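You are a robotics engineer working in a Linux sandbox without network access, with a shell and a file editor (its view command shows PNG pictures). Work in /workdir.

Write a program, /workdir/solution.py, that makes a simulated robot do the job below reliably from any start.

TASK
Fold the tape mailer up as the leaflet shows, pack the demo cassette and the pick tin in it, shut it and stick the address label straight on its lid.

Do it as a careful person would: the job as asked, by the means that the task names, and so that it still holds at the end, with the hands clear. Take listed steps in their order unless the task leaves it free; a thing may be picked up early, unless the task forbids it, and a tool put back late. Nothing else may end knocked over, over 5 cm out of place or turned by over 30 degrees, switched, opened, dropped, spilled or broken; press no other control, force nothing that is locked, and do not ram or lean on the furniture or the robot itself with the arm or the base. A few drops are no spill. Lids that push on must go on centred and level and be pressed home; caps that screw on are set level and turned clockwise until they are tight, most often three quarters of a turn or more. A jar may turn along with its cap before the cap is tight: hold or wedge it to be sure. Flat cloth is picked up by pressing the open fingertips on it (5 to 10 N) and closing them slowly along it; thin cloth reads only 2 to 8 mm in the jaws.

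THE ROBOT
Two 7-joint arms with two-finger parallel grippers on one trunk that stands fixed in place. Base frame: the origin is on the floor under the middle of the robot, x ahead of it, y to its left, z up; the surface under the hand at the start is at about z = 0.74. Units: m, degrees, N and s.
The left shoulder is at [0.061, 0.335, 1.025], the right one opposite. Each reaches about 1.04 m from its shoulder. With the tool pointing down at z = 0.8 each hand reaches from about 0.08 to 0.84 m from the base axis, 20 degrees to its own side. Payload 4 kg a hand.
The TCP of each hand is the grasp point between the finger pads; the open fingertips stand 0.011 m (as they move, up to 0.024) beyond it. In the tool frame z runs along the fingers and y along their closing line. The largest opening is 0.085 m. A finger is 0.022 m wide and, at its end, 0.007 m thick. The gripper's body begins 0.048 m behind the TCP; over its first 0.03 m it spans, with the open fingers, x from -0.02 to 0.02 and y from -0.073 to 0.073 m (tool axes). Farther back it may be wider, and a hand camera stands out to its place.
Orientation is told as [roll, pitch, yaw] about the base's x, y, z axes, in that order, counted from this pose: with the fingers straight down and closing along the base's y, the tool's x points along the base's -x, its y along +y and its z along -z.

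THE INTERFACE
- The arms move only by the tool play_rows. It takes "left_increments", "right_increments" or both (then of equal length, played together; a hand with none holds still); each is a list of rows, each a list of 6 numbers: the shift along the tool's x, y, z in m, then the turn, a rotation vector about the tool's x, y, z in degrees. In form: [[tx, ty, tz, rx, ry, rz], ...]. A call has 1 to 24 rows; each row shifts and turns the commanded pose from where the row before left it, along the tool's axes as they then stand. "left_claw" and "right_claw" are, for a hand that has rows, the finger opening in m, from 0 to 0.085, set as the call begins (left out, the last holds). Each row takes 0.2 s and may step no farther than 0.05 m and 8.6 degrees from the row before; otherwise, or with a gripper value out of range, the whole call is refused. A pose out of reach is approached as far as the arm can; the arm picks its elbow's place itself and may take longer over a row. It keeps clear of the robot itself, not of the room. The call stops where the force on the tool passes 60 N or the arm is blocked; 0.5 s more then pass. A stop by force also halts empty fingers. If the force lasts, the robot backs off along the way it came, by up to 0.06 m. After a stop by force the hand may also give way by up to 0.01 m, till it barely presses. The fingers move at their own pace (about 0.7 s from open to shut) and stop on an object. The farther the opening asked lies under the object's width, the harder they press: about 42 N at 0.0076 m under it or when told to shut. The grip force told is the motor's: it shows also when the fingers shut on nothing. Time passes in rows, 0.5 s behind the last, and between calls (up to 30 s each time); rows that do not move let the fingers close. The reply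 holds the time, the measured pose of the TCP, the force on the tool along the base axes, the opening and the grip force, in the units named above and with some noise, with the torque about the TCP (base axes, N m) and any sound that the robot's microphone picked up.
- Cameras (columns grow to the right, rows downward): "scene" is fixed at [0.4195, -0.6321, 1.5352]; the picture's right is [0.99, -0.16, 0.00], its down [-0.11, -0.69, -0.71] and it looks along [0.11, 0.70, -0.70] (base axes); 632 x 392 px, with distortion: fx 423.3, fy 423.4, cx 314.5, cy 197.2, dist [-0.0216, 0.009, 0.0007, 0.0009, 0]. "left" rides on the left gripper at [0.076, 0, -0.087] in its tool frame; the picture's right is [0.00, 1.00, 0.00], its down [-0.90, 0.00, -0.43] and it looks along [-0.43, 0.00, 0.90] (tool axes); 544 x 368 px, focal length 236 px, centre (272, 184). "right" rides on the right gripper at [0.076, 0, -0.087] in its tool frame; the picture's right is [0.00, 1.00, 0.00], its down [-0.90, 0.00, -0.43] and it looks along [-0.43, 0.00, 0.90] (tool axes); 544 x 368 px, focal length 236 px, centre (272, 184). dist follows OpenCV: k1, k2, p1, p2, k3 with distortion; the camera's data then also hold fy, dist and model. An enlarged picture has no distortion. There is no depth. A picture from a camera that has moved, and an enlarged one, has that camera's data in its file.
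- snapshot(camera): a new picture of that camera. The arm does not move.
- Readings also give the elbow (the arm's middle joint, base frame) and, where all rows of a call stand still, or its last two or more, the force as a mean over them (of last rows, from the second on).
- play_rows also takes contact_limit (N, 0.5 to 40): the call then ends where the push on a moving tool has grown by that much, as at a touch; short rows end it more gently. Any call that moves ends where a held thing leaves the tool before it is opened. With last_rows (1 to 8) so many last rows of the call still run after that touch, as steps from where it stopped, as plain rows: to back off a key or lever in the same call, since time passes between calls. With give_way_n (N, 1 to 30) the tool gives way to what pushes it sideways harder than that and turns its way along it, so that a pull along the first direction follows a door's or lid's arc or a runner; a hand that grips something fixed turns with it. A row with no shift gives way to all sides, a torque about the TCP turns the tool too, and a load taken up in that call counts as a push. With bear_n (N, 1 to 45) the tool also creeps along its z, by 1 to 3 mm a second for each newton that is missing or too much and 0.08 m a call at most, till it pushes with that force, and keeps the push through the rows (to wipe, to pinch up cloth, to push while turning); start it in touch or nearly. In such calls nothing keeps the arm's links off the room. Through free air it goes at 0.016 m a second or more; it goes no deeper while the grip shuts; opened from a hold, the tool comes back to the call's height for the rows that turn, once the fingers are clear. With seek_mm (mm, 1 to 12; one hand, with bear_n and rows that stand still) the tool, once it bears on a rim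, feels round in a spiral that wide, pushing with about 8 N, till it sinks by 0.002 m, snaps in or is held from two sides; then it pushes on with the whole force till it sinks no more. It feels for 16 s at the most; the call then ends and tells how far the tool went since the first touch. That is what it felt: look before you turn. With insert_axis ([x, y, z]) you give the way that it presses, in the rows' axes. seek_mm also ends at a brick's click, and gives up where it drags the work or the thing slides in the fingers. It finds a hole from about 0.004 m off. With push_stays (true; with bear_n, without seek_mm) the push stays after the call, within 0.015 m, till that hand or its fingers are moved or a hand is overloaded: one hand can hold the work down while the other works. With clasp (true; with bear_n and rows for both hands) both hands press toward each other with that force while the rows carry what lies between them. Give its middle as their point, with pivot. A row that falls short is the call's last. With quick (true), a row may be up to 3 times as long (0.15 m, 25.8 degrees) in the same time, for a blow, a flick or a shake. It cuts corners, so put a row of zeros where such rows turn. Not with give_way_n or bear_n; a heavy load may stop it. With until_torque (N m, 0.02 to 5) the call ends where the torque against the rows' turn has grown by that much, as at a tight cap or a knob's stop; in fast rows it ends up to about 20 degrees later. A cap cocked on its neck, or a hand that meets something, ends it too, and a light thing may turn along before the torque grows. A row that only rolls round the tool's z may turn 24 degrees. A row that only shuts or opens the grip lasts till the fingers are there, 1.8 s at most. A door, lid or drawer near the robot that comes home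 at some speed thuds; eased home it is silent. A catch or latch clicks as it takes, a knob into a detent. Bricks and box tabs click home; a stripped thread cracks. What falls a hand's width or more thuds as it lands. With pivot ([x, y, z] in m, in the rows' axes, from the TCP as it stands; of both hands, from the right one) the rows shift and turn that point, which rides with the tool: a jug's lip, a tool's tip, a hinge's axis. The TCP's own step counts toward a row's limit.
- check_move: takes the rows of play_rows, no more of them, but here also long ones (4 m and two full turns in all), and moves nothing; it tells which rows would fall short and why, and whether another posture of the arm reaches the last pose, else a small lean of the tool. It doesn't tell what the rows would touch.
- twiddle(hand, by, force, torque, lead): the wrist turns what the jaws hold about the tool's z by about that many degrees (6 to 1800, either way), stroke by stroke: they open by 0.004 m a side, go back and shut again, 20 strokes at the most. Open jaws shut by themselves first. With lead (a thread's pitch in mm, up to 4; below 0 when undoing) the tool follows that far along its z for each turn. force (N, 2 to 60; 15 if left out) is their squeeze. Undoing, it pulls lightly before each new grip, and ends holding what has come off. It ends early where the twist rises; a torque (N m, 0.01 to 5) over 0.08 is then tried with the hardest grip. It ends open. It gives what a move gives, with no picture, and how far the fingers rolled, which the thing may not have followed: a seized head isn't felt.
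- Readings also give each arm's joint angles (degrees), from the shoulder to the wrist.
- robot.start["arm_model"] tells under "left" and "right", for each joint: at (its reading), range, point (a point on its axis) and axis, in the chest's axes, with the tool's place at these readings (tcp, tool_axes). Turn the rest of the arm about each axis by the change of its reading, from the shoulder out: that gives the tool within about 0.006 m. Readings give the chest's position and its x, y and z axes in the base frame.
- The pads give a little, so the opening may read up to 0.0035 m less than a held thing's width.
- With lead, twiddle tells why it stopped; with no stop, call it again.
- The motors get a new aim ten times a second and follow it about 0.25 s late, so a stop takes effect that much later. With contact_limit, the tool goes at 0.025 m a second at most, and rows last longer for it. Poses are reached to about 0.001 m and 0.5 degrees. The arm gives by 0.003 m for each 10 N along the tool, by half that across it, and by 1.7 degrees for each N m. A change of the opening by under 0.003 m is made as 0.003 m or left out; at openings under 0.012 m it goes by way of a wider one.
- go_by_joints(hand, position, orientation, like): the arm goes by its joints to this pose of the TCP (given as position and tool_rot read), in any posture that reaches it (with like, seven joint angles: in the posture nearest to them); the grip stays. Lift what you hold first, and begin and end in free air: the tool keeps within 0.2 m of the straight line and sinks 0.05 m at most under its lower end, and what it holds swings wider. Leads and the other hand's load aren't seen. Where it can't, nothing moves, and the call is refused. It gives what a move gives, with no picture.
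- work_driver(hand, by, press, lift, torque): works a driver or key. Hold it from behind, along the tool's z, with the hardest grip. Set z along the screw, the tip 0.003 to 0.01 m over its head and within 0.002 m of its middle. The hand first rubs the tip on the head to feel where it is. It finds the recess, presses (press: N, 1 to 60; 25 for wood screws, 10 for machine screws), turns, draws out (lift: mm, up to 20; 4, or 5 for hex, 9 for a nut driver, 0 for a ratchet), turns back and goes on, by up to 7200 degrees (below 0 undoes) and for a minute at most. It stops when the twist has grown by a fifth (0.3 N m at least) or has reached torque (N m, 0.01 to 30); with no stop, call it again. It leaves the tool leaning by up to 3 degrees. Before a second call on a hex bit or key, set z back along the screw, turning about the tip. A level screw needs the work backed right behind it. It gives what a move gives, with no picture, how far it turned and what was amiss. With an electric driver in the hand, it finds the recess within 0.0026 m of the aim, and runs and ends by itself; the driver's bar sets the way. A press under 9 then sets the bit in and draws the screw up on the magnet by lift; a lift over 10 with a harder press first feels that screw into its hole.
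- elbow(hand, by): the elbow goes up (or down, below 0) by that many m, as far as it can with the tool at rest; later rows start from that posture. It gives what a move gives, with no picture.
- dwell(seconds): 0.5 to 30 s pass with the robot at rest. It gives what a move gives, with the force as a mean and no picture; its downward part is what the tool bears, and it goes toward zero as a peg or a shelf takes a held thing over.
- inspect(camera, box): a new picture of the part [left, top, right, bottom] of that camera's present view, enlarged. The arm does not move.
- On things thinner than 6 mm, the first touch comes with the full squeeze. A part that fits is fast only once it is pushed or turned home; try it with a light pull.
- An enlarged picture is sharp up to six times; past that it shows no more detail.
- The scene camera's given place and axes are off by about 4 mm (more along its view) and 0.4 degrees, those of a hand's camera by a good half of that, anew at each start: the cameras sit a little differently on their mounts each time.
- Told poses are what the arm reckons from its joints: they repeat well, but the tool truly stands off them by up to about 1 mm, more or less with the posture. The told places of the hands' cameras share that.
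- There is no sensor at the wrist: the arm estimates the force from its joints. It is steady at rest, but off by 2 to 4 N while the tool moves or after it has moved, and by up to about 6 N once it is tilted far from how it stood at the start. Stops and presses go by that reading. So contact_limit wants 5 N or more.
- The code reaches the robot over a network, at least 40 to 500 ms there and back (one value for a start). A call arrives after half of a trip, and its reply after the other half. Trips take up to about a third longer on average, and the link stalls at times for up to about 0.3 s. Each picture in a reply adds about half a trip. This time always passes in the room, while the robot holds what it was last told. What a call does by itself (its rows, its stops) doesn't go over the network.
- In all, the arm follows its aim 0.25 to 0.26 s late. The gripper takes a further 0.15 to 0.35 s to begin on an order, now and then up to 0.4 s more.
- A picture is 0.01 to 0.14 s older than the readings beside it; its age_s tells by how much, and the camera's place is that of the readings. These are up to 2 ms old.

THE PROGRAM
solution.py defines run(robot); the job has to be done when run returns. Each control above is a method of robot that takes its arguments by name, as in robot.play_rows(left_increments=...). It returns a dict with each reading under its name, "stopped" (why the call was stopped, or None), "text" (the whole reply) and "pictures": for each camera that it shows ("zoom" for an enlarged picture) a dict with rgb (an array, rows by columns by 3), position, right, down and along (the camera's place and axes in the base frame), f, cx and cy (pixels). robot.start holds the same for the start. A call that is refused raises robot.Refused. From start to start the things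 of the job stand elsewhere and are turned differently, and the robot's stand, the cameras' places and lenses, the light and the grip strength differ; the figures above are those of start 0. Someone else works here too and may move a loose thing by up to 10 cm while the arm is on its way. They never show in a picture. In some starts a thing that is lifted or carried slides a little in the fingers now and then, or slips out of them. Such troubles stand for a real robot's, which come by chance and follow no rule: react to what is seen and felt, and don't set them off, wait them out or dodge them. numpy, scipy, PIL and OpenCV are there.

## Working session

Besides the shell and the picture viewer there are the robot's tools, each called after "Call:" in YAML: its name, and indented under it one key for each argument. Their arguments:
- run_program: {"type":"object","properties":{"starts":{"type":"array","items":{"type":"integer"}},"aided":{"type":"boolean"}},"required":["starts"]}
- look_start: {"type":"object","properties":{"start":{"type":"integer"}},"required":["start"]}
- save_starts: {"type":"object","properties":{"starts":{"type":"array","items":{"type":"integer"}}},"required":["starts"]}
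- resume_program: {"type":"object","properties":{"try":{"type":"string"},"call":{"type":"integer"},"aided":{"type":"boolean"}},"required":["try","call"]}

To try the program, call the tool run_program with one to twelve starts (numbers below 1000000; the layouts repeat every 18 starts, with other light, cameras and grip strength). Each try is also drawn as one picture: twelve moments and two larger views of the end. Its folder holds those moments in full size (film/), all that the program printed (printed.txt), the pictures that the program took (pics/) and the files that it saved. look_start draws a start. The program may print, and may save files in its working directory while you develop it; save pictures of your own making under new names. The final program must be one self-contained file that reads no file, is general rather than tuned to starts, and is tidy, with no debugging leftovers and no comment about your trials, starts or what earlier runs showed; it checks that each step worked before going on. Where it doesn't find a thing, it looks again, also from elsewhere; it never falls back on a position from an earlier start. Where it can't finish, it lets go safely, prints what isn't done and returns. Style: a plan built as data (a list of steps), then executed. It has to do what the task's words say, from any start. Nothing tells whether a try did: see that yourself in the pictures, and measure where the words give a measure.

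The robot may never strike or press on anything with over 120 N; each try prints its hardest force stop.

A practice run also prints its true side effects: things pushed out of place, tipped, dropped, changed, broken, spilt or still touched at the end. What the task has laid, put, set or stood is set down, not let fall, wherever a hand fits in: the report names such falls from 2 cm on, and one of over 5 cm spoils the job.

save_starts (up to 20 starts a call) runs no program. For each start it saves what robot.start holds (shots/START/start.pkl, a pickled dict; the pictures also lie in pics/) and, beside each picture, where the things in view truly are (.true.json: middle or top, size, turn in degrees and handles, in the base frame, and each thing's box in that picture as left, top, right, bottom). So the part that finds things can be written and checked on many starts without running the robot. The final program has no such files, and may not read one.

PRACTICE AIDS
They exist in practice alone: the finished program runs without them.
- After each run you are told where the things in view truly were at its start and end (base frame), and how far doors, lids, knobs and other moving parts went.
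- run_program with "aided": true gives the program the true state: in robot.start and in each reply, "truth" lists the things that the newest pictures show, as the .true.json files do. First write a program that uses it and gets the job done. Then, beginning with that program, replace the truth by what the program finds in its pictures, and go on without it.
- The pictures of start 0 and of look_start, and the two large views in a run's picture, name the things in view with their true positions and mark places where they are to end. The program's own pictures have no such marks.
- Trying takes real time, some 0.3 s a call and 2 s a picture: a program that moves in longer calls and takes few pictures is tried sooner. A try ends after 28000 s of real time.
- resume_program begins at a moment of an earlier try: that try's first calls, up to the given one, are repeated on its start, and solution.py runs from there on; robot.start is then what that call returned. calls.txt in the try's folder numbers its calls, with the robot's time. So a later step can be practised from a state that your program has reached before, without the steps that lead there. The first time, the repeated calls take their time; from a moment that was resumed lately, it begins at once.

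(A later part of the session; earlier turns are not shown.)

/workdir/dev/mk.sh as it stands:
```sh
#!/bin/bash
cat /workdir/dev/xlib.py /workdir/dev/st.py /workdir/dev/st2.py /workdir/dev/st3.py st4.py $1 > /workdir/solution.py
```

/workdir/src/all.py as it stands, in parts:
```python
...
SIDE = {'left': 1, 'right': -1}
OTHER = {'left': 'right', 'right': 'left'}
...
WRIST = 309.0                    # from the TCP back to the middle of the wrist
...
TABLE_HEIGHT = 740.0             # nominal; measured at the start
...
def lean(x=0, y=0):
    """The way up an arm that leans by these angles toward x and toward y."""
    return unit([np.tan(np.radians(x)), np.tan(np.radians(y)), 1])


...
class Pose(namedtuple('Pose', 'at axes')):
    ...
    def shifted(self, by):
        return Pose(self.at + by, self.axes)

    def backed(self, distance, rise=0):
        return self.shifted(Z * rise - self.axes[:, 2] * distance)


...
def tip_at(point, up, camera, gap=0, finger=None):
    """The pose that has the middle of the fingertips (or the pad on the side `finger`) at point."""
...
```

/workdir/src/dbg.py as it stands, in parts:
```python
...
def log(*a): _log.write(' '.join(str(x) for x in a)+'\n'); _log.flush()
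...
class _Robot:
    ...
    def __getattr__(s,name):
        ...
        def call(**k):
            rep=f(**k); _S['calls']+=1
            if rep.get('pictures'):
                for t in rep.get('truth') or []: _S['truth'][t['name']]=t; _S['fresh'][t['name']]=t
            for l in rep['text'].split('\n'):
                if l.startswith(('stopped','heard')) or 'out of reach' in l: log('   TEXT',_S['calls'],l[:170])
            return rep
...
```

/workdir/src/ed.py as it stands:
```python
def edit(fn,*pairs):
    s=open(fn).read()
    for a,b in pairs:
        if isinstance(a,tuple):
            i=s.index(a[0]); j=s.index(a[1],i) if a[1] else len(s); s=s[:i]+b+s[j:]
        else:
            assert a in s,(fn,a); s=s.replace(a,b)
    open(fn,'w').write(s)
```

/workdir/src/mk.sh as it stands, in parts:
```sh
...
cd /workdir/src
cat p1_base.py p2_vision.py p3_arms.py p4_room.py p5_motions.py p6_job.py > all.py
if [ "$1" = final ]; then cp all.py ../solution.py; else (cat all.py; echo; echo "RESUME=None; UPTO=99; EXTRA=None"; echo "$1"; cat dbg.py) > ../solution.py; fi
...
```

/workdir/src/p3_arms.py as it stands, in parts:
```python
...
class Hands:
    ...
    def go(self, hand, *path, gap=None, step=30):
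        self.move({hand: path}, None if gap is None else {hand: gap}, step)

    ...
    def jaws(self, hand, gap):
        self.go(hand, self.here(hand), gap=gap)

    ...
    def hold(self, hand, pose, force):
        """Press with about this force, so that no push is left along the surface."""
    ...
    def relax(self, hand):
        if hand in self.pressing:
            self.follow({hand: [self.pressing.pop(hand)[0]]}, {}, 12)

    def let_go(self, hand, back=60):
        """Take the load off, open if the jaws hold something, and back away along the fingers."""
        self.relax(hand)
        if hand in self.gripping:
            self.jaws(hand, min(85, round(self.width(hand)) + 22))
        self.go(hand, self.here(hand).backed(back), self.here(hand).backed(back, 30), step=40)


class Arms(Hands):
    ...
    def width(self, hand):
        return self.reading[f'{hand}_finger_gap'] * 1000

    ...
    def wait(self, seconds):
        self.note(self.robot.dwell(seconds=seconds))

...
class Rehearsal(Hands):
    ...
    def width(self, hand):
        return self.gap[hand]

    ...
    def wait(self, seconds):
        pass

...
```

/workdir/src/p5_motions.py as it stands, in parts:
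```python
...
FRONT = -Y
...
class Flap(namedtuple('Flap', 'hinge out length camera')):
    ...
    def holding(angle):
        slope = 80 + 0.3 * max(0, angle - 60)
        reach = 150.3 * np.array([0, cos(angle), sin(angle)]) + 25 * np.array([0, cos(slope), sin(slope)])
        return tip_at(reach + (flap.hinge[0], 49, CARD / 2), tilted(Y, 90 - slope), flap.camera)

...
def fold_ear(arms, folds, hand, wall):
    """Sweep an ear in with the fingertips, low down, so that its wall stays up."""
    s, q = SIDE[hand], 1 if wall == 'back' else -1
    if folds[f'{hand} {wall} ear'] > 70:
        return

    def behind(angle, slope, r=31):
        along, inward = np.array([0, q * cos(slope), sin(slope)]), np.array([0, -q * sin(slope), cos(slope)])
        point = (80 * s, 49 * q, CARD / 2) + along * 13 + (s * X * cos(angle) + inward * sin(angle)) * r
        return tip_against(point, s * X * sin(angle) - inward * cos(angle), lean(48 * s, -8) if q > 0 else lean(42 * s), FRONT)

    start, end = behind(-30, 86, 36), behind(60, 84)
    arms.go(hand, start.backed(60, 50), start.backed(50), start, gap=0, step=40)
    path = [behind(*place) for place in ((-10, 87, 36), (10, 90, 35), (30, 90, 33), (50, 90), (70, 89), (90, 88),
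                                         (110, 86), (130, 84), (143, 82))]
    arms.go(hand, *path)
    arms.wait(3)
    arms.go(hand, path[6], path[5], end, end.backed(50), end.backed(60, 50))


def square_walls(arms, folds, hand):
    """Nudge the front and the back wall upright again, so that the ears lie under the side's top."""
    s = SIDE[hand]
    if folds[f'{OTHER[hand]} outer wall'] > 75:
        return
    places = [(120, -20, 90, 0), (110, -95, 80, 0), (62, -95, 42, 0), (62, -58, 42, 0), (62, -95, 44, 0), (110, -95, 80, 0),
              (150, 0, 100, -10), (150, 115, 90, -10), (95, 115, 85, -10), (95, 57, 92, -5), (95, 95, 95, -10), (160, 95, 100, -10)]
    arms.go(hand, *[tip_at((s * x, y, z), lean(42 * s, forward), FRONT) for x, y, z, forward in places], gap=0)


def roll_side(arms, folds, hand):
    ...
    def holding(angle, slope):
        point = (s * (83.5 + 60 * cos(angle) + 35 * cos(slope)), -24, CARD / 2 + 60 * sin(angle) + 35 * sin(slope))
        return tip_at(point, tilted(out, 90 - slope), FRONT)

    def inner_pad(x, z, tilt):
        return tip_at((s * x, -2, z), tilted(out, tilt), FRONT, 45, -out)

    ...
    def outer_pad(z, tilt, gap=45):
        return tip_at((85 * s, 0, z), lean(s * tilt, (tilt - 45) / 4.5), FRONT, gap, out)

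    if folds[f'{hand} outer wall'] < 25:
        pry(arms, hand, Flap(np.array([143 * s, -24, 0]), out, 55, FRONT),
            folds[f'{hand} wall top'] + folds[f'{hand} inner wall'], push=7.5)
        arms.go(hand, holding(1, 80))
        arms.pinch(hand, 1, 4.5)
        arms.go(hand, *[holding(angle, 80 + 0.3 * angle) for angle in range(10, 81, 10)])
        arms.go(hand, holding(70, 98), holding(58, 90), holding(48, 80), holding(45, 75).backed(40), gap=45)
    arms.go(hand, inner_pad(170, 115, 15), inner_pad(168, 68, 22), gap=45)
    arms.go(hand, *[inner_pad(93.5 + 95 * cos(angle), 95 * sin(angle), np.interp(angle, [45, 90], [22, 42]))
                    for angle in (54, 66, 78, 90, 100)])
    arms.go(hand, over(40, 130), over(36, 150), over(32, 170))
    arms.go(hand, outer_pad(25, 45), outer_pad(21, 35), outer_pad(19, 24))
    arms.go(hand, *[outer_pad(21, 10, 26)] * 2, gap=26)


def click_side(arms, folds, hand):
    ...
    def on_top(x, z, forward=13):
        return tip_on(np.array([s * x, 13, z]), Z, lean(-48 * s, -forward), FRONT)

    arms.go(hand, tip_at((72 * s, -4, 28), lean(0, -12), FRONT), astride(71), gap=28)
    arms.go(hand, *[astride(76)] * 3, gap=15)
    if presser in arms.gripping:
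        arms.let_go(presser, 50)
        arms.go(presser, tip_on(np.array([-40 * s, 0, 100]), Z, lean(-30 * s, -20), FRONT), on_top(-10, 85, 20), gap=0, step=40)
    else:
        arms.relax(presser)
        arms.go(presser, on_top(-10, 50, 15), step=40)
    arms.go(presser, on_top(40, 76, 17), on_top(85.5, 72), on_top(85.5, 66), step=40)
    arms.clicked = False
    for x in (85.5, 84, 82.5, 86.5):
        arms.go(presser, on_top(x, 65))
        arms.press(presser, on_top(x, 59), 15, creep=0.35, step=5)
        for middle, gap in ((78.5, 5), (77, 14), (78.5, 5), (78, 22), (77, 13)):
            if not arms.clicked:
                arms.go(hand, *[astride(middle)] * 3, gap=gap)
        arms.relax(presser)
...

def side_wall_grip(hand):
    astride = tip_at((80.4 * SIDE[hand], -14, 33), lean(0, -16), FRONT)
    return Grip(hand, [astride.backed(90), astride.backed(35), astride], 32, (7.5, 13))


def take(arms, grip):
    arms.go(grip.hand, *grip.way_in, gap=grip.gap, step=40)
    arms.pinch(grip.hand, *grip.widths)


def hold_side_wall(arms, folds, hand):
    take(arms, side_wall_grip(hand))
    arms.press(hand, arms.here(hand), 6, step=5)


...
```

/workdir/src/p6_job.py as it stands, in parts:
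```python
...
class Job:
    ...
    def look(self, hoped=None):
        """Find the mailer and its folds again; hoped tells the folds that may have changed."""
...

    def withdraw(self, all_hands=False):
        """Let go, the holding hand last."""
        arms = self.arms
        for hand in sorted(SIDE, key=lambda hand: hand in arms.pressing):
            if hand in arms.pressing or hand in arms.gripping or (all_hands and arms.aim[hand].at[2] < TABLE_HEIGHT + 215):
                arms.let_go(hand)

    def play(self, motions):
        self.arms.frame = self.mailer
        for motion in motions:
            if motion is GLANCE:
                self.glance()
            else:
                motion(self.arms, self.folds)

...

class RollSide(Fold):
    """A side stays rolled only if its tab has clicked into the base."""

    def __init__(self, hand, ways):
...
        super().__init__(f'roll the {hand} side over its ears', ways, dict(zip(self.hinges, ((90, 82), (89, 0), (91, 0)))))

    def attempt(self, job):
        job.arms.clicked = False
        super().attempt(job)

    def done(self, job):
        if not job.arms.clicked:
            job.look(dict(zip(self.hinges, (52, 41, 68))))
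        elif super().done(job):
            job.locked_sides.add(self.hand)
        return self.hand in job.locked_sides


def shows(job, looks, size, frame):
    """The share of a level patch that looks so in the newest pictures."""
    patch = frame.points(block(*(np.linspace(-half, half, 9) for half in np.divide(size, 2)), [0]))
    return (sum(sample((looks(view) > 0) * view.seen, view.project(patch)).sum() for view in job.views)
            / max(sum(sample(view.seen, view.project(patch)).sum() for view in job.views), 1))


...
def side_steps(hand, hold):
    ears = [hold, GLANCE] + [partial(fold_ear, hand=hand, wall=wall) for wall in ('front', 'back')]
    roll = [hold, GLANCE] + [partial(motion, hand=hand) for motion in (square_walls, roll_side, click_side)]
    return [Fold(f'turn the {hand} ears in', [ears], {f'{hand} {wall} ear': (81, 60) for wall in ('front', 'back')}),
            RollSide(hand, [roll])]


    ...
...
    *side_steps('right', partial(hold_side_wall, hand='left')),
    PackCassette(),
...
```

```bash
cd /workdir/src
python3 - <<'E'
from ed import edit
edit('p5_motions.py',
("(110, 86), (130, 84), (143, 82))]\n    arms.go(hand, *path)\n    arms.wait(3)","(110, 86), (130, 84), (143, 82), (153, 80))]\n    arms.go(hand, *path)\n    arms.wait(4)"),
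("    if folds[f'{OTHER[hand]} outer wall'] > 75:\n        return\n","    if folds[f'{OTHER[hand]} outer wall'] > 75:\n        return\n"),
("*[holding(angle, 80 + 0.3 * angle) for angle in range(10, 81, 10)]","*[holding(angle, 80 + 0.2 * angle) for angle in range(10, 81, 10)]"),
("holding(70, 98), holding(58, 90), holding(48, 80)","holding(70, 93), holding(58, 87), holding(48, 78)"),
("inner_pad(170, 115, 15), inner_pad(168, 68, 22)","inner_pad(176, 115, 15), inner_pad(174, 68, 22)"),
("""    arms.go(hand, inner_pad(176""","""    if folds[f'{hand} outer wall'] > 80:
        return arms.go(hand, outer_pad(130, 10, 40), outer_pad(70, 10, 40).shifted(out * 10), outer_pad(30, 10, 40).shifted(out * 10), gap=40)
    arms.go(hand, inner_pad(176"""),
(("    arms.go(presser, on_top(40, 76, 17)","Grip = "),'''    arms.go(presser, on_top(40, 76, 17), on_top(84, 72), step=40)
    for x, force in ((84, 30), (82.5, 33), (85.5, 33)):
        arms.go(presser, on_top(x, 66))
        arms.hold(presser, on_top(x, 58), force)
        for middle, gap, rows in 2 * ((79.5, 5, 3), (78, 14, 6), (78, 22, 10)):
            if not arms.clicked:
                arms.go(hand, *[astride(middle)] * rows, gap=gap)
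        arms.go(hand, *[astride(77)] * 3, gap=22 if arms.clicked else 13)
        arms.relax(presser)
        if arms.clicked:
            break
    arms.go(presser, on_top(x, 68), on_top(60, 70, 17), on_top(0, 80, 24), on_top(-80, 100, 24))
    arms.go(hand, *[astride(80)] * 7, astride(80).backed(70), gap=30 if arms.clicked else 85)


'''),
("""def side_wall_grip(hand):
    astride = tip_at((80.4 * SIDE[hand], -14, 33), lean(0, -16), FRONT)""","""def side_wall_grip(hand, forward=16):
    astride = tip_at((80.4 * SIDE[hand], -14, 33), lean(0, -forward), FRONT)"""),
("""def hold_side_wall(arms, folds, hand):
    take(arms, side_wall_grip(hand))""","""def hold_side_wall(arms, folds, hand, forward=16):
    take(arms, side_wall_grip(hand, forward))"""))
edit('p6_job.py',
("*side_steps('right', partial(hold_side_wall, hand='left')),","*side_steps('right', partial(hold_side_wall, hand='left', forward=24)),"),
(("class RollSide","def shows"),'''class RollSide(Fold):
    """A side is fast once its tab has clicked into the base. A click between two calls goes unheard,
    so a side that still stands after it was pressed a second time counts too."""

    def __init__(self, hand, ways):
        self.hand, self.hinges = hand, [f'{hand} {part}' for part in ('outer wall', 'wall top', 'inner wall')]
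        super().__init__(f'roll the {hand} side over its ears', ways, dict(zip(self.hinges, ((90, 82), (89, 0), (91, 0)))))

    def attempt(self, job):
        job.arms.clicked = False
        super().attempt(job)

    def done(self, job):
        outer = self.hinges[0]
        stood = job.folds[outer] > 82
        if not job.arms.clicked:
            job.look(dict(zip(self.hinges, (52, 41, 68))))
        if (job.arms.clicked or job.folds[outer] > 82) and super().done(job) and (job.arms.clicked or stood):
            job.locked_sides.add(self.hand)
        return self.hand in job.locked_sides


'''),
(("    def withdraw(self","    def play(self"),'''    def withdraw(self, all_hands=False):
        """Let go, the holding hand last; a hand that the other one blocks tries again after it."""
        arms = self.arms
        blocked = []
        for hand in sorted(SIDE, key=lambda hand: hand in arms.pressing):
            if hand in arms.pressing or hand in arms.gripping or (all_hands and arms.aim[hand].at[2] < TABLE_HEIGHT + 215):
                try:
                    arms.let_go(hand)
                except Failed:
                    blocked.append(hand)
        for hand in blocked:
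            arms.let_go(hand)

'''))
edit('p3_arms.py',
("""        if hand in self.gripping:
            self.jaws(hand, min(85, round(self.width(hand)) + 22))""","""        if hand in self.gripping or self.gap[hand]:
            self.jaws(hand, min(85, round(self.width(hand)) + 22))"""))
edit('dbg.py',
("            for l in rep['text']","""            if 'left_elbow' in rep and name=='play_rows':
                c=[]
                for h in SIDE:
                    ax=Rotation.from_euler('xyz',rep[h+'_tool_rot'],degrees=True).as_matrix()*(-1,1,-1); t=np.array(rep[h+'_position'])*1000; w=t-ax[:,2]*WRIST
                    c.append(np.vstack([np.linspace(np.array(rep[h+'_elbow'])*1000,w,30),np.linspace(w,t-ax[:,2]*140,15)]))
                d=spatial.distance.cdist(*c)
                if d.min()<150:
                    fr=sys._getframe()
                    while fr.f_code.co_name in('call','follow','move','go','jaws','pinch','press','relax','hold','_hd'): fr=fr.f_back
                    log('   ARMS %.0f'%d.min(),*np.unravel_index(d.argmin(),d.shape),fr.f_code.co_name)
            for l in rep['text']"""))
E
sed -i "s/    if l.startswith(('glance','width','hold','survey')): continue/    if l.startswith(('glance','width','hold','survey','ARMS')): continue/" ../dev/S
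./mk.sh "UPTO=99"; python3 sim.py 1 078_start41 2>&1 | sed -n '/^5 turn/,/^9 pack/p' | cut -c1-200
```

```text
5 turn the left ears in
      take:1088 ['left'] H:front=10
      take:1089 ['left'] f:front=-1 H:front=8
      hold_down:892 ['right'] f:base=9
      let_go:598 ['right'] f:base=9
  5 >(412 48 82) c0.06 
6 roll the left side over its ears
      hold_down:892 ['right'] f:tuck=9 f:base=9
      square_walls:997 ['left'] f:LfrontE=-0 f:front=-0
      square_walls:997 ['left'] H:Lwing=-1 f:Lwing=-0
  6 c0.08 hands=7@<lambda>:84
7 turn the right ears in
      take:1088 ['left'] f:LfrontE=8
      take:1089 ['left'] f:Ltop=-0 f:Linner=-0 f:Louter=0 f:LfrontE=-0 H:Ltop=9 H:Linner=9
      take:1088 ['left'] f:LfrontE=8 H:Louter=9 H:Linner=7 H:Ltop=8
      take:1089 ['left'] f:Ltop=-0 f:Louter=0 f:Linner=-0 f:LfrontE=-1 H:Louter=8 H:Ltop=6 H:Linner=6
      let_go:598 ['left'] f:Ltop=0 f:Louter=1 f:Linner=0 f:LfrontE=-1 H:Louter=8 H:Ltop=6 H:Linner=6
      let_go:600 ['left'] f:LfrontE=8 H:Louter=9 H:Linner=7 H:Ltop=8
  7 >(412 120 90) c0.08 
8 roll the right side over its ears
      take:1088 ['left'] f:LfrontE=8 H:Louter=9 H:Linner=7 H:Ltop=8
      take:1089 ['left'] f:Ltop=-0 f:Louter=0 f:Linner=-0 f:LfrontE=-1 H:Louter=8 H:Ltop=6 H:Linner=6
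      let_go:598 ['left'] f:Ltop=0 f:Louter=1 f:Linner=0 f:LfrontE=-1 H:Louter=8 H:Ltop=6 H:Linner=6
      let_go:600 ['left'] f:LfrontE=8 H:Louter=9 H:Linner=7 H:Ltop=8
  8 c0.11 hands=6@<lambda>:84
9 pack the cassette
```

```bash
cd /workdir/src && ls && cat mk.sh && wc -l p*.py && ./mk.sh "UPTO=99" && wc /workdir/solution.py
```

```text
all.py
data.py
dbg.py
e_survey.py
ed.py
mk.sh
p1_base.py
p2_vision.py
p3_arms.py
p4_room.py
p5_motions.py
p6_job.py
sim.py
t1.py
t10.py
t11.py
t2.py
t3.py
t4.py
t5.py
t6.py
t7.py
t8.py
t9.py
x0.py
x1.py
x2.py
#!/bin/bash
# mk.sh [final | "PYTHON SETTINGS"]
cd /workdir/src
cat p1_base.py p2_vision.py p3_arms.py p4_room.py p5_motions.py p6_job.py > all.py
if [ "$1" = final ]; then cp all.py ../solution.py; else (cat all.py; echo; echo "RESUME=None; UPTO=99; EXTRA=None"; echo "$1"; cat dbg.py) > ../solution.py; fi
python3 -m pyflakes all.py 2>/dev/null
python3 -c "exec(open('/workdir/solution.py').read().replace('open(\'log.txt\'','open(\'/tmp/log.txt\''))"
  264 p1_base.py
  247 p2_vision.py
  219 p3_arms.py
  111 p4_room.py
  429 p5_motions.py
  435 p6_job.py
 1705 total
 1827 10310 88740 /workdir/solution.py
```

```bash
cd /workdir/src && cat p6_job.py
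```

```text
# ------------------------------------------------------------------------------------------ job

SPOTS = np.arange(50, 131, 8), np.arange(400, 760, 12), np.arange(-240, 300, 12)      # yaws, xs, ys
SLIDE_COST = 0.25


class Job:
    """What is known of the table and the mailer, and the ways to find out more."""

    def __init__(self, robot):
        self.robot, self.arms = robot, Arms(robot)
        self.mounts = {hand: np.zeros(6) for hand in SIDE}
        self.folds = dict.fromkeys(HINGES, 0.0)
        self.tints, self.things, self.ratings, self.views, self.locked_sides = {}, {}, {}, [], set()
        self.mailer = self.room = None

    def view(self, hand):
        pieces = [piece @ pose.axes.T + pose.at for name, pose in zip(SIDE, map(self.arms.measured, SIDE))
                  for piece in hand_pieces(round(self.arms.width(name)))]
        view = View(hand, self.robot.snapshot(camera=hand)['pictures'][hand], self.mounts[hand], pieces)
        return view.balance(self.tints[hand]) if self.tints else view

    def views_from(self, poses, frame=BASE):
        """Take the hands to these poses in free air, and take a picture with each."""
        self.arms.frame = frame
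        self.arms.move({hand: [pose, pose] for hand, pose in poses.items()}, dict.fromkeys(poses, 0), 45)
        self.arms.take_stock(poses)
        self.arms.frame = self.mailer
        return [self.view(hand) for hand in poses]

    def views_of_mailer(self, back):
        yaw = self.mailer.yaw if self.faces_robot() else 90
        return self.views_from({hand: lookout(hand, back) for hand in SIDE}, Frame(*self.mailer.origin, yaw))

    def faces_robot(self):
        return abs(wrap(self.mailer.yaw - 90)) < 45

    def believe(self, values):
        self.mailer, self.folds = unpack(values)
        self.arms.frame = self.mailer

    def spread(self, shift, changed=()):
        return np.array([shift, shift, 0.01, shift / 2] + [10 if hinge in changed else 3 if self.folds[hinge] > 10 else 1.5
                                                           for hinge in HINGES])

    def look(self, hoped=None):
        """Find the mailer and its folds again; hoped tells the folds that may have changed."""
        hoped, self.views = hoped or {}, []
        for back in (10, 90, -60):
            self.views += self.views_of_mailer(back)
            if hoped and len(self.views) < 4:
                continue
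            folding = [(4 + HINGES.index(hinge), np.arange(-10, 121, 8) - angle) for hinge, angle in hoped.items()]
            nudged = [(0, (-6, -4, -2, 2, 4, 6)), (1, (-6, -4, -2, 2, 4, 6)), (3, (-4, -2, 2, 4))]
            moved = [(0, np.arange(-112, 113, 8)), (1, np.arange(-112, 113, 8)), (3, np.arange(-32, 33, 4))]
            for options in (folding[:1] + nudged + folding, 3 * moved + nudged + folding):
                start = cover_card(self.views, pack(self.mailer, {**self.folds, **hoped}), options)
                values, _, agreeing = fit_mailer(self.views, start, self.spread(10, hoped))
                if agreeing > 0.6:
                    return self.believe(values)
        raise Failed('the mailer was not made out')

    def glance(self):
        """See how a holding hand has shifted the mailer, without moving."""
        before = pack(self.mailer, self.folds)
        values, _, agreeing = fit_mailer([self.view(hand) for hand in SIDE], before, self.spread(3))
        if agreeing < 0.4 or np.linalg.norm(values[:2] - before[:2]) > 8:
            raise Failed('the mailer is not where it was')
        self.believe(values)

    def locate(self, thing, hand):
        """Look down on a thing where it was last seen, and from higher up if it is not there."""
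        (x, y, _), yaw = self.things[thing].origin, self.things[thing].yaw
        for height, span in ((195, 125), (300, 250)):
            views = []
            for aside in (-40, 40):
                views += self.views_from({hand: tip_at((x - 50, y + aside, self.room.table + height), lean(-20), X)})
            top, contrast = find_thing(views, thing, self.room.table, (x, y), span)
            if contrast > 0.28:
                self.things[thing] = Frame(*top.origin, yaw + wrap(2 * (top.yaw - yaw)) / 2)
                return self.things[thing]
        raise Failed(f'the {thing.name} was not found')

    def withdraw(self, all_hands=False):
        """Let go, the holding hand last; a hand that the other one blocks tries again after it."""
        arms = self.arms
        blocked = []
        for hand in sorted(SIDE, key=lambda hand: hand in arms.pressing):
            if hand in arms.pressing or hand in arms.gripping or (all_hands and arms.aim[hand].at[2] < TABLE_HEIGHT + 215):
                try:
                    arms.let_go(hand)
                except Failed:
                    blocked.append(hand)
        for hand in blocked:
            arms.let_go(hand)

    def play(self, motions):
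        self.arms.frame = self.mailer
        for motion in motions:
            if motion is GLANCE:
                self.glance()
            else:
                motion(self.arms, self.folds)

    def cost(self, rehearsal):
        (x, y, _), yaw = self.mailer.origin, self.mailer.yaw
        return self.room.costs(rehearsal, [yaw], [x], [y]).item()

    def easiest(self, ways):
        """Of several lists of motions, the one that keeps farthest from every limit where the mailer lies."""
        if len(ways) == 1:
            return ways[0]
        start = {hand: self.mailer.local(pose) for hand, pose in self.arms.aim.items()}
        alone = {motion: self.cost(Rehearsal([motion], self.folds, start)) for motion in filter(callable, set().union(*ways))}
        costs = np.array([sum(alone.get(motion, 0) for motion in way) for way in ways])
        tried = set()
        while (best := int(np.argmin(costs))) not in tried:
            tried.add(best)
            together = Rehearsal(ways[best], self.folds, start)
            costs[best] += dread(together.apart() - 8, 8) + dread(together.abreast(self.mailer) - 100, 40)
        return ways[best]

    def rehearse(self, steps):
        """Rate every spot on the table for each of these steps."""
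        folds = dict(self.folds)
        for step in steps:
            rehearsal = Rehearsal(step.ways[0], folds, {hand: lookout(hand) for hand in SIDE})
            self.ratings[step] = rehearsal, self.room.costs(rehearsal, *SPOTS) + ((SPOTS[0] - 90) / 120)[:, None, None] ** 2
            folds.update({hinge: hoped for hinge, (hoped, _) in step.result.items()})

    def make_room(self, step):
        """Slide the mailer to the best spot for this step and those that follow, if that is worth it."""
        steps = PLAN[PLAN.index(step):]
        self.rehearse(steps[:1] if self.ratings else steps)
        ahead, here, elsewhere = 0, 0, 0
        for later in reversed(steps):
            rehearsal, costs = self.ratings[later]
            ahead = costs + np.minimum(ahead, elsewhere)
            here = self.cost(rehearsal) + min(here, elsewhere)
            elsewhere = ahead.min() + SLIDE_COST if later.slide else np.inf
        if here > elsewhere or not self.faces_robot():
            yaw, x, y = (grid[k] for grid, k in zip(SPOTS, np.unravel_index(np.argmin(ahead), ahead.shape)))
            self.slide(Frame(x, y, self.room.table, yaw))

    def slide(self, goal):
        """Draw the mailer over the table by a wall, with a new grip where the arm's reach ends."""
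        arms = self.arms
        for _ in range(4):
            grips = [side_wall_grip(hand) for hand in SIDE if hand in self.locked_sides] or front_wall_grips(self.folds)
            held = grips[0].way_in[-1]
            cloud = underside(np.vstack([mailer_rims(BASE, self.folds)[0], hand_cloud(0) @ held.axes.T + held.at]), 14)
            path = self.room.route(self.mailer, goal, cloud, held.at)

            def in_reach(grip):
                margins = np.minimum.accumulate([ease(grip.hand, frame.pose(grip.way_in[-1])) for frame in path])
                return np.sum(margins > 0), min(margins[-1], 60) - 200 * grip.way_in[-1].axes[2, 2]

            grip = max(grips, key=in_reach)
            path, idle = path[:max(in_reach(grip)[0], 2)], OTHER[grip.hand]
            aside = SIDE[idle] * (max(SIDE[idle] * frame.origin[1] for frame in path) + 300)
            arms.frame = BASE
            arms.go(idle, tip_at((430, aside, self.room.table + 240), Z, X), step=45)
            arms.frame = self.mailer
            take(arms, grip)
            arms.frame = BASE
            arms.go(grip.hand, *[frame.pose(grip.way_in[-1].shifted(Z * 0.6)) for frame in path[1:]], step=22)
            self.believe(pack(path[-1], self.folds))
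            arms.go(grip.hand, *[grip.way_in[-1]] * 3, *grip.way_in[-2::-1], gap=grip.gap, step=40)
            self.look()
            if np.linalg.norm(self.mailer.origin - goal.origin) < 12 and abs(wrap(self.mailer.yaw - goal.yaw)) < 8:
                return
        raise Failed('the mailer could not be slid into place')


# ---------------------------------------------------------------------------------------- steps
# A step has a name, an attempt at it, and a check that looks whether it is done.

class Survey:
    name = 'find the things on the table'

    def attempt(self, job):
        joints = {hand: job.arms.reading[f'{hand}_joint angles'][6] for hand in SIDE}
        wound = {hand: -SIDE[hand] * np.sign(joint) * (abs(joint) > 90) for hand, joint in joints.items()}
        views = []
        for x, y, azimuth, leaning in ((400, 230, 172, 0), (430, 200, 90, 0), (440, 170, 0, 0), (600, 330, 0, -25)):
            views += job.views_from({hand: tip_at((x, y * s, TABLE_HEIGHT + 320), lean(leaning), level(wound[hand] * azimuth))
                                     for hand, s in SIDE.items()})
        job.tints = {hand: table_tint([view for view in views if view.hand == hand]) for hand in SIDE}
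        views = [view.balance(job.tints[view.hand]) for view in views]
        job.mailer = find_flat(views, looks_like_card, [panel.outline for panel in PANELS.values()], [TABLE_HEIGHT],
                               ((330, 820), (-350, 400)), 5, range(0, 360, 4))[0]
        views += job.views_of_mailer(10)
        values, _, agreeing = fit_mailer(views, pack(job.mailer, job.folds), np.array([20, 20, 3, 10] + [0.3] * len(HINGES)), job.mounts)
        if agreeing < 0.6:
            raise Failed('the flat mailer was not found')
        job.believe(values)
        table = job.mailer.origin[2]
        tin = find_thing(views, TIN, table, (600, 0), 520)[0]
        cassette = find_thing(views, CASSETTE, table, tin.origin, 170)[0]
        label = facing_feeder(views, find_thing(views, LABEL, table, (500, -300), 280)[0])
        job.things = {TIN: tin, CASSETTE: cassette, LABEL: label}
        job.room = Room(views, job.mailer, [(tin, TIN.size), (cassette, (121, 17)), (label, LABEL.size),
                                            (Frame(*label.points(Y * 55), label.yaw), (120, 118))])

    def done(self, job):
        return job.room is not None


def facing_feeder(views, label):
    """The label's frame, turned so that the dark feeder lies toward its y."""
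    patch = block((-30, 0, 30), (45, 65, 85), [0])

    def shade(frame):
        return np.median(np.concatenate([sample(view.pale, pixels)[sample(view.seen, pixels) > 0.9] for view in views
                                         for pixels in [view.project(frame.points(patch))]] + [[1]]))

    return min((Frame(*label.origin, label.yaw + half) for half in (0, 180)), key=shade)


class Fold:
    """ways: lists of motions, of which the easiest is played. result: for each hinge, the angle hoped
    for and the least that will do. slide: whether the mailer can be slid to a better spot first."""

    def __init__(self, name, ways, result, slide=True):
        self.name, self.ways, self.result, self.slide = name, ways, result, slide

    def attempt(self, job):
        if self.slide:
            job.make_room(self)
        job.play(job.easiest(self.ways))

    def done(self, job):
        job.look({hinge: hoped for hinge, (hoped, _) in self.result.items()})
        return all(job.folds[hinge] >= least for hinge, (_, least) in self.result.items())


class RollSide(Fold):
    """A side is fast once its tab has clicked into the base. A click between two calls goes unheard,
    so a side that still stands after it was pressed a second time counts too."""

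    def __init__(self, hand, ways):
        self.hand, self.hinges = hand, [f'{hand} {part}' for part in ('outer wall', 'wall top', 'inner wall')]
        super().__init__(f'roll the {hand} side over its ears', ways, dict(zip(self.hinges, ((90, 82), (89, 0), (91, 0)))))

    def attempt(self, job):
        job.arms.clicked = False
        super().attempt(job)

    def done(self, job):
        outer = self.hinges[0]
        stood = job.folds[outer] > 82
        if not job.arms.clicked:
            job.look(dict(zip(self.hinges, (52, 41, 68))))
        if (job.arms.clicked or job.folds[outer] > 82) and super().done(job) and (job.arms.clicked or stood):
            job.locked_sides.add(self.hand)
        return self.hand in job.locked_sides


def shows(job, looks, size, frame):
    """The share of a level patch that looks so in the newest pictures."""
    patch = frame.points(block(*(np.linspace(-half, half, 9) for half in np.divide(size, 2)), [0]))
    return (sum(sample((looks(view) > 0) * view.seen, view.project(patch)).sum() for view in job.views)
            / max(sum(sample(view.seen, view.project(patch)).sum() for view in job.views), 1))


class Pack:
    """Take a thing from above and lay it in the tray."""

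    hand, slide, result = 'left', True, {}

    def attempt(self, job):
        arms = job.arms
        job.make_room(self)
        for _ in range(3):
            top = job.locate(self.thing, self.hand)
            grasp, width = max(self.grasps(top), key=lambda option: min(ease(self.hand, option[0]), 80) - option[1] / 2)
            arms.frame = BASE
            high = grasp.shifted(Z * (job.room.table + 205 - grasp.at[2]))
            arms.go(self.hand, high, *[grasp.shifted(Z * 45)] * 2, gap=min(85, width + 33), step=40)
            now, contrast = fit_top([job.view(self.hand)], self.thing.looks, self.thing.size, top, 0.3)
            if contrast > 0.15 and np.linalg.norm(now.origin - top.origin) < 7:
                break
            arms.go(self.hand, high)
        else:
            raise Failed(f'the {self.thing.name} does not stay in its place')
        arms.go(self.hand, grasp, step=20)
        arms.pinch(self.hand, width - 4, width + 3)
        arms.go(self.hand, grasp.shifted(Z * 8), grasp.shifted(Z * 20), high)
        arms.expect_width(self.hand, width - 4, width + 3)
        try:
            job.play(job.easiest(self.ways))
        except Failed:
            if self.hand in arms.gripping and arms.width(self.hand) > 10:
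                arms.go(self.hand, arms.here(self.hand).shifted(Z * (high.at[2] - arms.aim[self.hand].at[2])))
                arms.frame = BASE
                arms.go(self.hand, high, grasp.shifted(Z * 20))
                arms.go(self.hand, grasp, step=8)
            raise

    def done(self, job):
        job.look()
        return self.is_inside(job)


class PackCassette(Pack):
    name, thing = 'pack the cassette', CASSETTE
    ways = [[partial(lay_cassette, hand='left', camera=camera)] for camera in (-X, X)]

    def grasps(self, top):
        return [(top.pose(tip_at(-13 * Z, Z, camera, 17)), 17) for camera in (X, -X)]

    def is_inside(self, job):
        return shows(job, lambda view: -view.card, (70, 40), Frame(*job.mailer.points((0, 8, 20)), job.mailer.yaw)) > 0.4


class PackTin(Pack):
    name, thing = 'pack the pick tin', TIN
    ways = [[partial(lay_tin, hand='left')]]

    def grasps(self, top):
        return [(top.pose(tip_at(-12 * Z, tilted(level(azimuth), 12), level(azimuth), width)), width)
                for azimuth, width in ((0, 40), (90, 58), (180, 40), (270, 58))]

    def is_inside(self, job):
        return shows(job, looks_orange, (40, 40), Frame(*job.mailer.points((0, 2, 38)), job.mailer.yaw)) > 0.3


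class StickLabel:
    name, hand, slide, result = 'stick the label on', 'right', False, {}
    ways = [[partial(lay_label, hand='right', grip=label_grip(-8)), partial(press_label, hand='left')]]

    def attempt(self, job):
        arms, hand = job.arms, self.hand
        arms.frame = job.locate(LABEL, hand)
        grip = max(map(label_grip, (-8, -20, -32)), key=lambda grip: min(ease(hand, arms.frame.pose(grip)), 130))
        peel_label(arms, hand, grip)
        arms.frame = job.mailer
        held = LABEL_PLACE.pose(grip).shifted(Z * 75)
        arms.go(hand, held)
        expected = Frame(*job.mailer.points(LABEL_PLACE.origin + Z * 75), job.mailer.yaw + LABEL_PLACE.yaw)
        views = [job.views_from({OTHER[hand]: lookout(OTHER[hand], back)}, job.mailer)[0] for back in (90, 10)]
        label, contrast = fit_top(views, LABEL.looks, LABEL.size, expected, 1)
        if contrast < 0.3:
            raise Failed('the label is not in the fingers')
        grip = Frame(*label.origin[:2], expected.origin[2], label.yaw).local(job.mailer.pose(held))
        job.play([partial(lay_label, hand=hand, grip=grip), partial(press_label, hand=OTHER[hand])])

    def done(self, job):
        job.look()
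        place = Frame(*job.mailer.points(LABEL_PLACE.origin), job.mailer.yaw)
        label, contrast = fit_top(job.views, LABEL.looks, LABEL.size, place, 1)
        return contrast > 0.4 and abs(wrap(label.yaw - place.yaw)) < 5


# ----------------------------------------------------------------------------------------- plan

def front_wall_ways(motion, behind, force):
    """The blank lies at any angle, so either hand may work on any part of the wall, and the other may lean any way behind it."""
    ways = []
    for hand in SIDE:
        holds = {x: [partial(hold_down, hand=OTHER[hand], spot=(x, behind), up=tilted(level(azimuth), 40),
                             camera=level(azimuth + turned), force=force)
                     for azimuth in range(15, 166, 25) for turned in (90, 0, -90)] for x in (-45, 0, 45)}
        for x, camera in itertools.product((-62, -24, 24, 62), (X, -X)):
            work = [partial(hover, hand=hand, flap=front_flap(x, camera)), GLANCE, partial(motion, hand=hand, flap=front_flap(x, camera))]
            ways += [[hold] + work for spot in holds if abs(spot - x) < 30 for hold in holds[spot]]
    return ways


def back_wall_steps(hand):
    s = SIDE[hand]
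    lift = [partial(hold_down, hand=OTHER[hand], spot=(-24 * s, 168), up=lean(-40 * s, -12), force=28),
            partial(hover, hand=hand, flap=tuck_flap(hand)), GLANCE, partial(lift_back_wall, hand=hand)]
    crease = [partial(hold_side, hand=OTHER[hand]), partial(crease_back_wall, hand=hand)]
    return [Fold('lift the back wall', [lift], {'back': (38, 18), 'tuck': (55, -20), 'lid': (3, -20)}),
            Fold('stand the back wall up', [crease], {'back': (86, 82), 'tuck': (25, -20), 'lid': (0, -20)})]


def side_steps(hand, hold):
    ears = [hold, GLANCE] + [partial(fold_ear, hand=hand, wall=wall) for wall in ('front', 'back')]
    roll = [hold, GLANCE] + [partial(motion, hand=hand) for motion in (square_walls, roll_side, click_side)]
    return [Fold(f'turn the {hand} ears in', [ears], {f'{hand} {wall} ear': (81, 60) for wall in ('front', 'back')}),
            RollSide(hand, [roll])]


def wing_step(hand):
    motions = [partial(hold_side_wall, hand=OTHER[hand]), GLANCE, partial(fold_wing, hand=hand)]
    return Fold(f'turn the {hand} wing in', [motions], {f'{hand} wing': (86, 75)})


HOLD_CORNER = [partial(hold_corner, hand='left'), GLANCE]

PLAN = [
    Survey(),
    Fold('lift the front wall', front_wall_ways(pry_front_wall, 0, 30), {'front': (42, 28)}, slide=False),
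    Fold('stand the front wall up', front_wall_ways(crease_front_wall, 34, 20), {'front': (86, 82)}, slide=False),
    *back_wall_steps('right'),
    *side_steps('left', partial(hold_down, hand='right', spot=(-20, -8), up=lean(-38, -10))),
    *side_steps('right', partial(hold_side_wall, hand='left', forward=24)),
    PackCassette(),
    PackTin(),
    wing_step('left'),
    wing_step('right'),
    Fold('bend the tuck flap', [HOLD_CORNER + [partial(fold_tuck, hand='right')]], {'tuck': (66, 55)}),
    Fold('shut the lid', [HOLD_CORNER + [partial(close_lid, hand='right'), partial(press_home, hand='right')]],
         {'lid': (90, 80), 'tuck': (88, 0)}),
    StickLabel(),
]
ATTEMPTS = 3


def carry_out(job, step):
    for _ in range(ATTEMPTS):
        try:
            step.attempt(job)
            job.withdraw()
        except Failed as trouble:
            print(f'{step.name}: {trouble}')
            job.withdraw(all_hands=True)
        if step.done(job):
            return
    raise Failed(f'it did not work in {ATTEMPTS} attempts')


def run(robot):
    job = Job(robot)
    for k, step in enumerate(PLAN):
        try:
            carry_out(job, step)
        except (Failed, robot.Refused) as trouble:
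            with contextlib.suppress(Failed, robot.Refused):
                job.withdraw(all_hands=True)
            print(f'Gave up ({trouble}). Not done:', '; '.join(left.name for left in PLAN[k:]))
            return
    print('The mailer is folded, packed, shut and labelled.')
```

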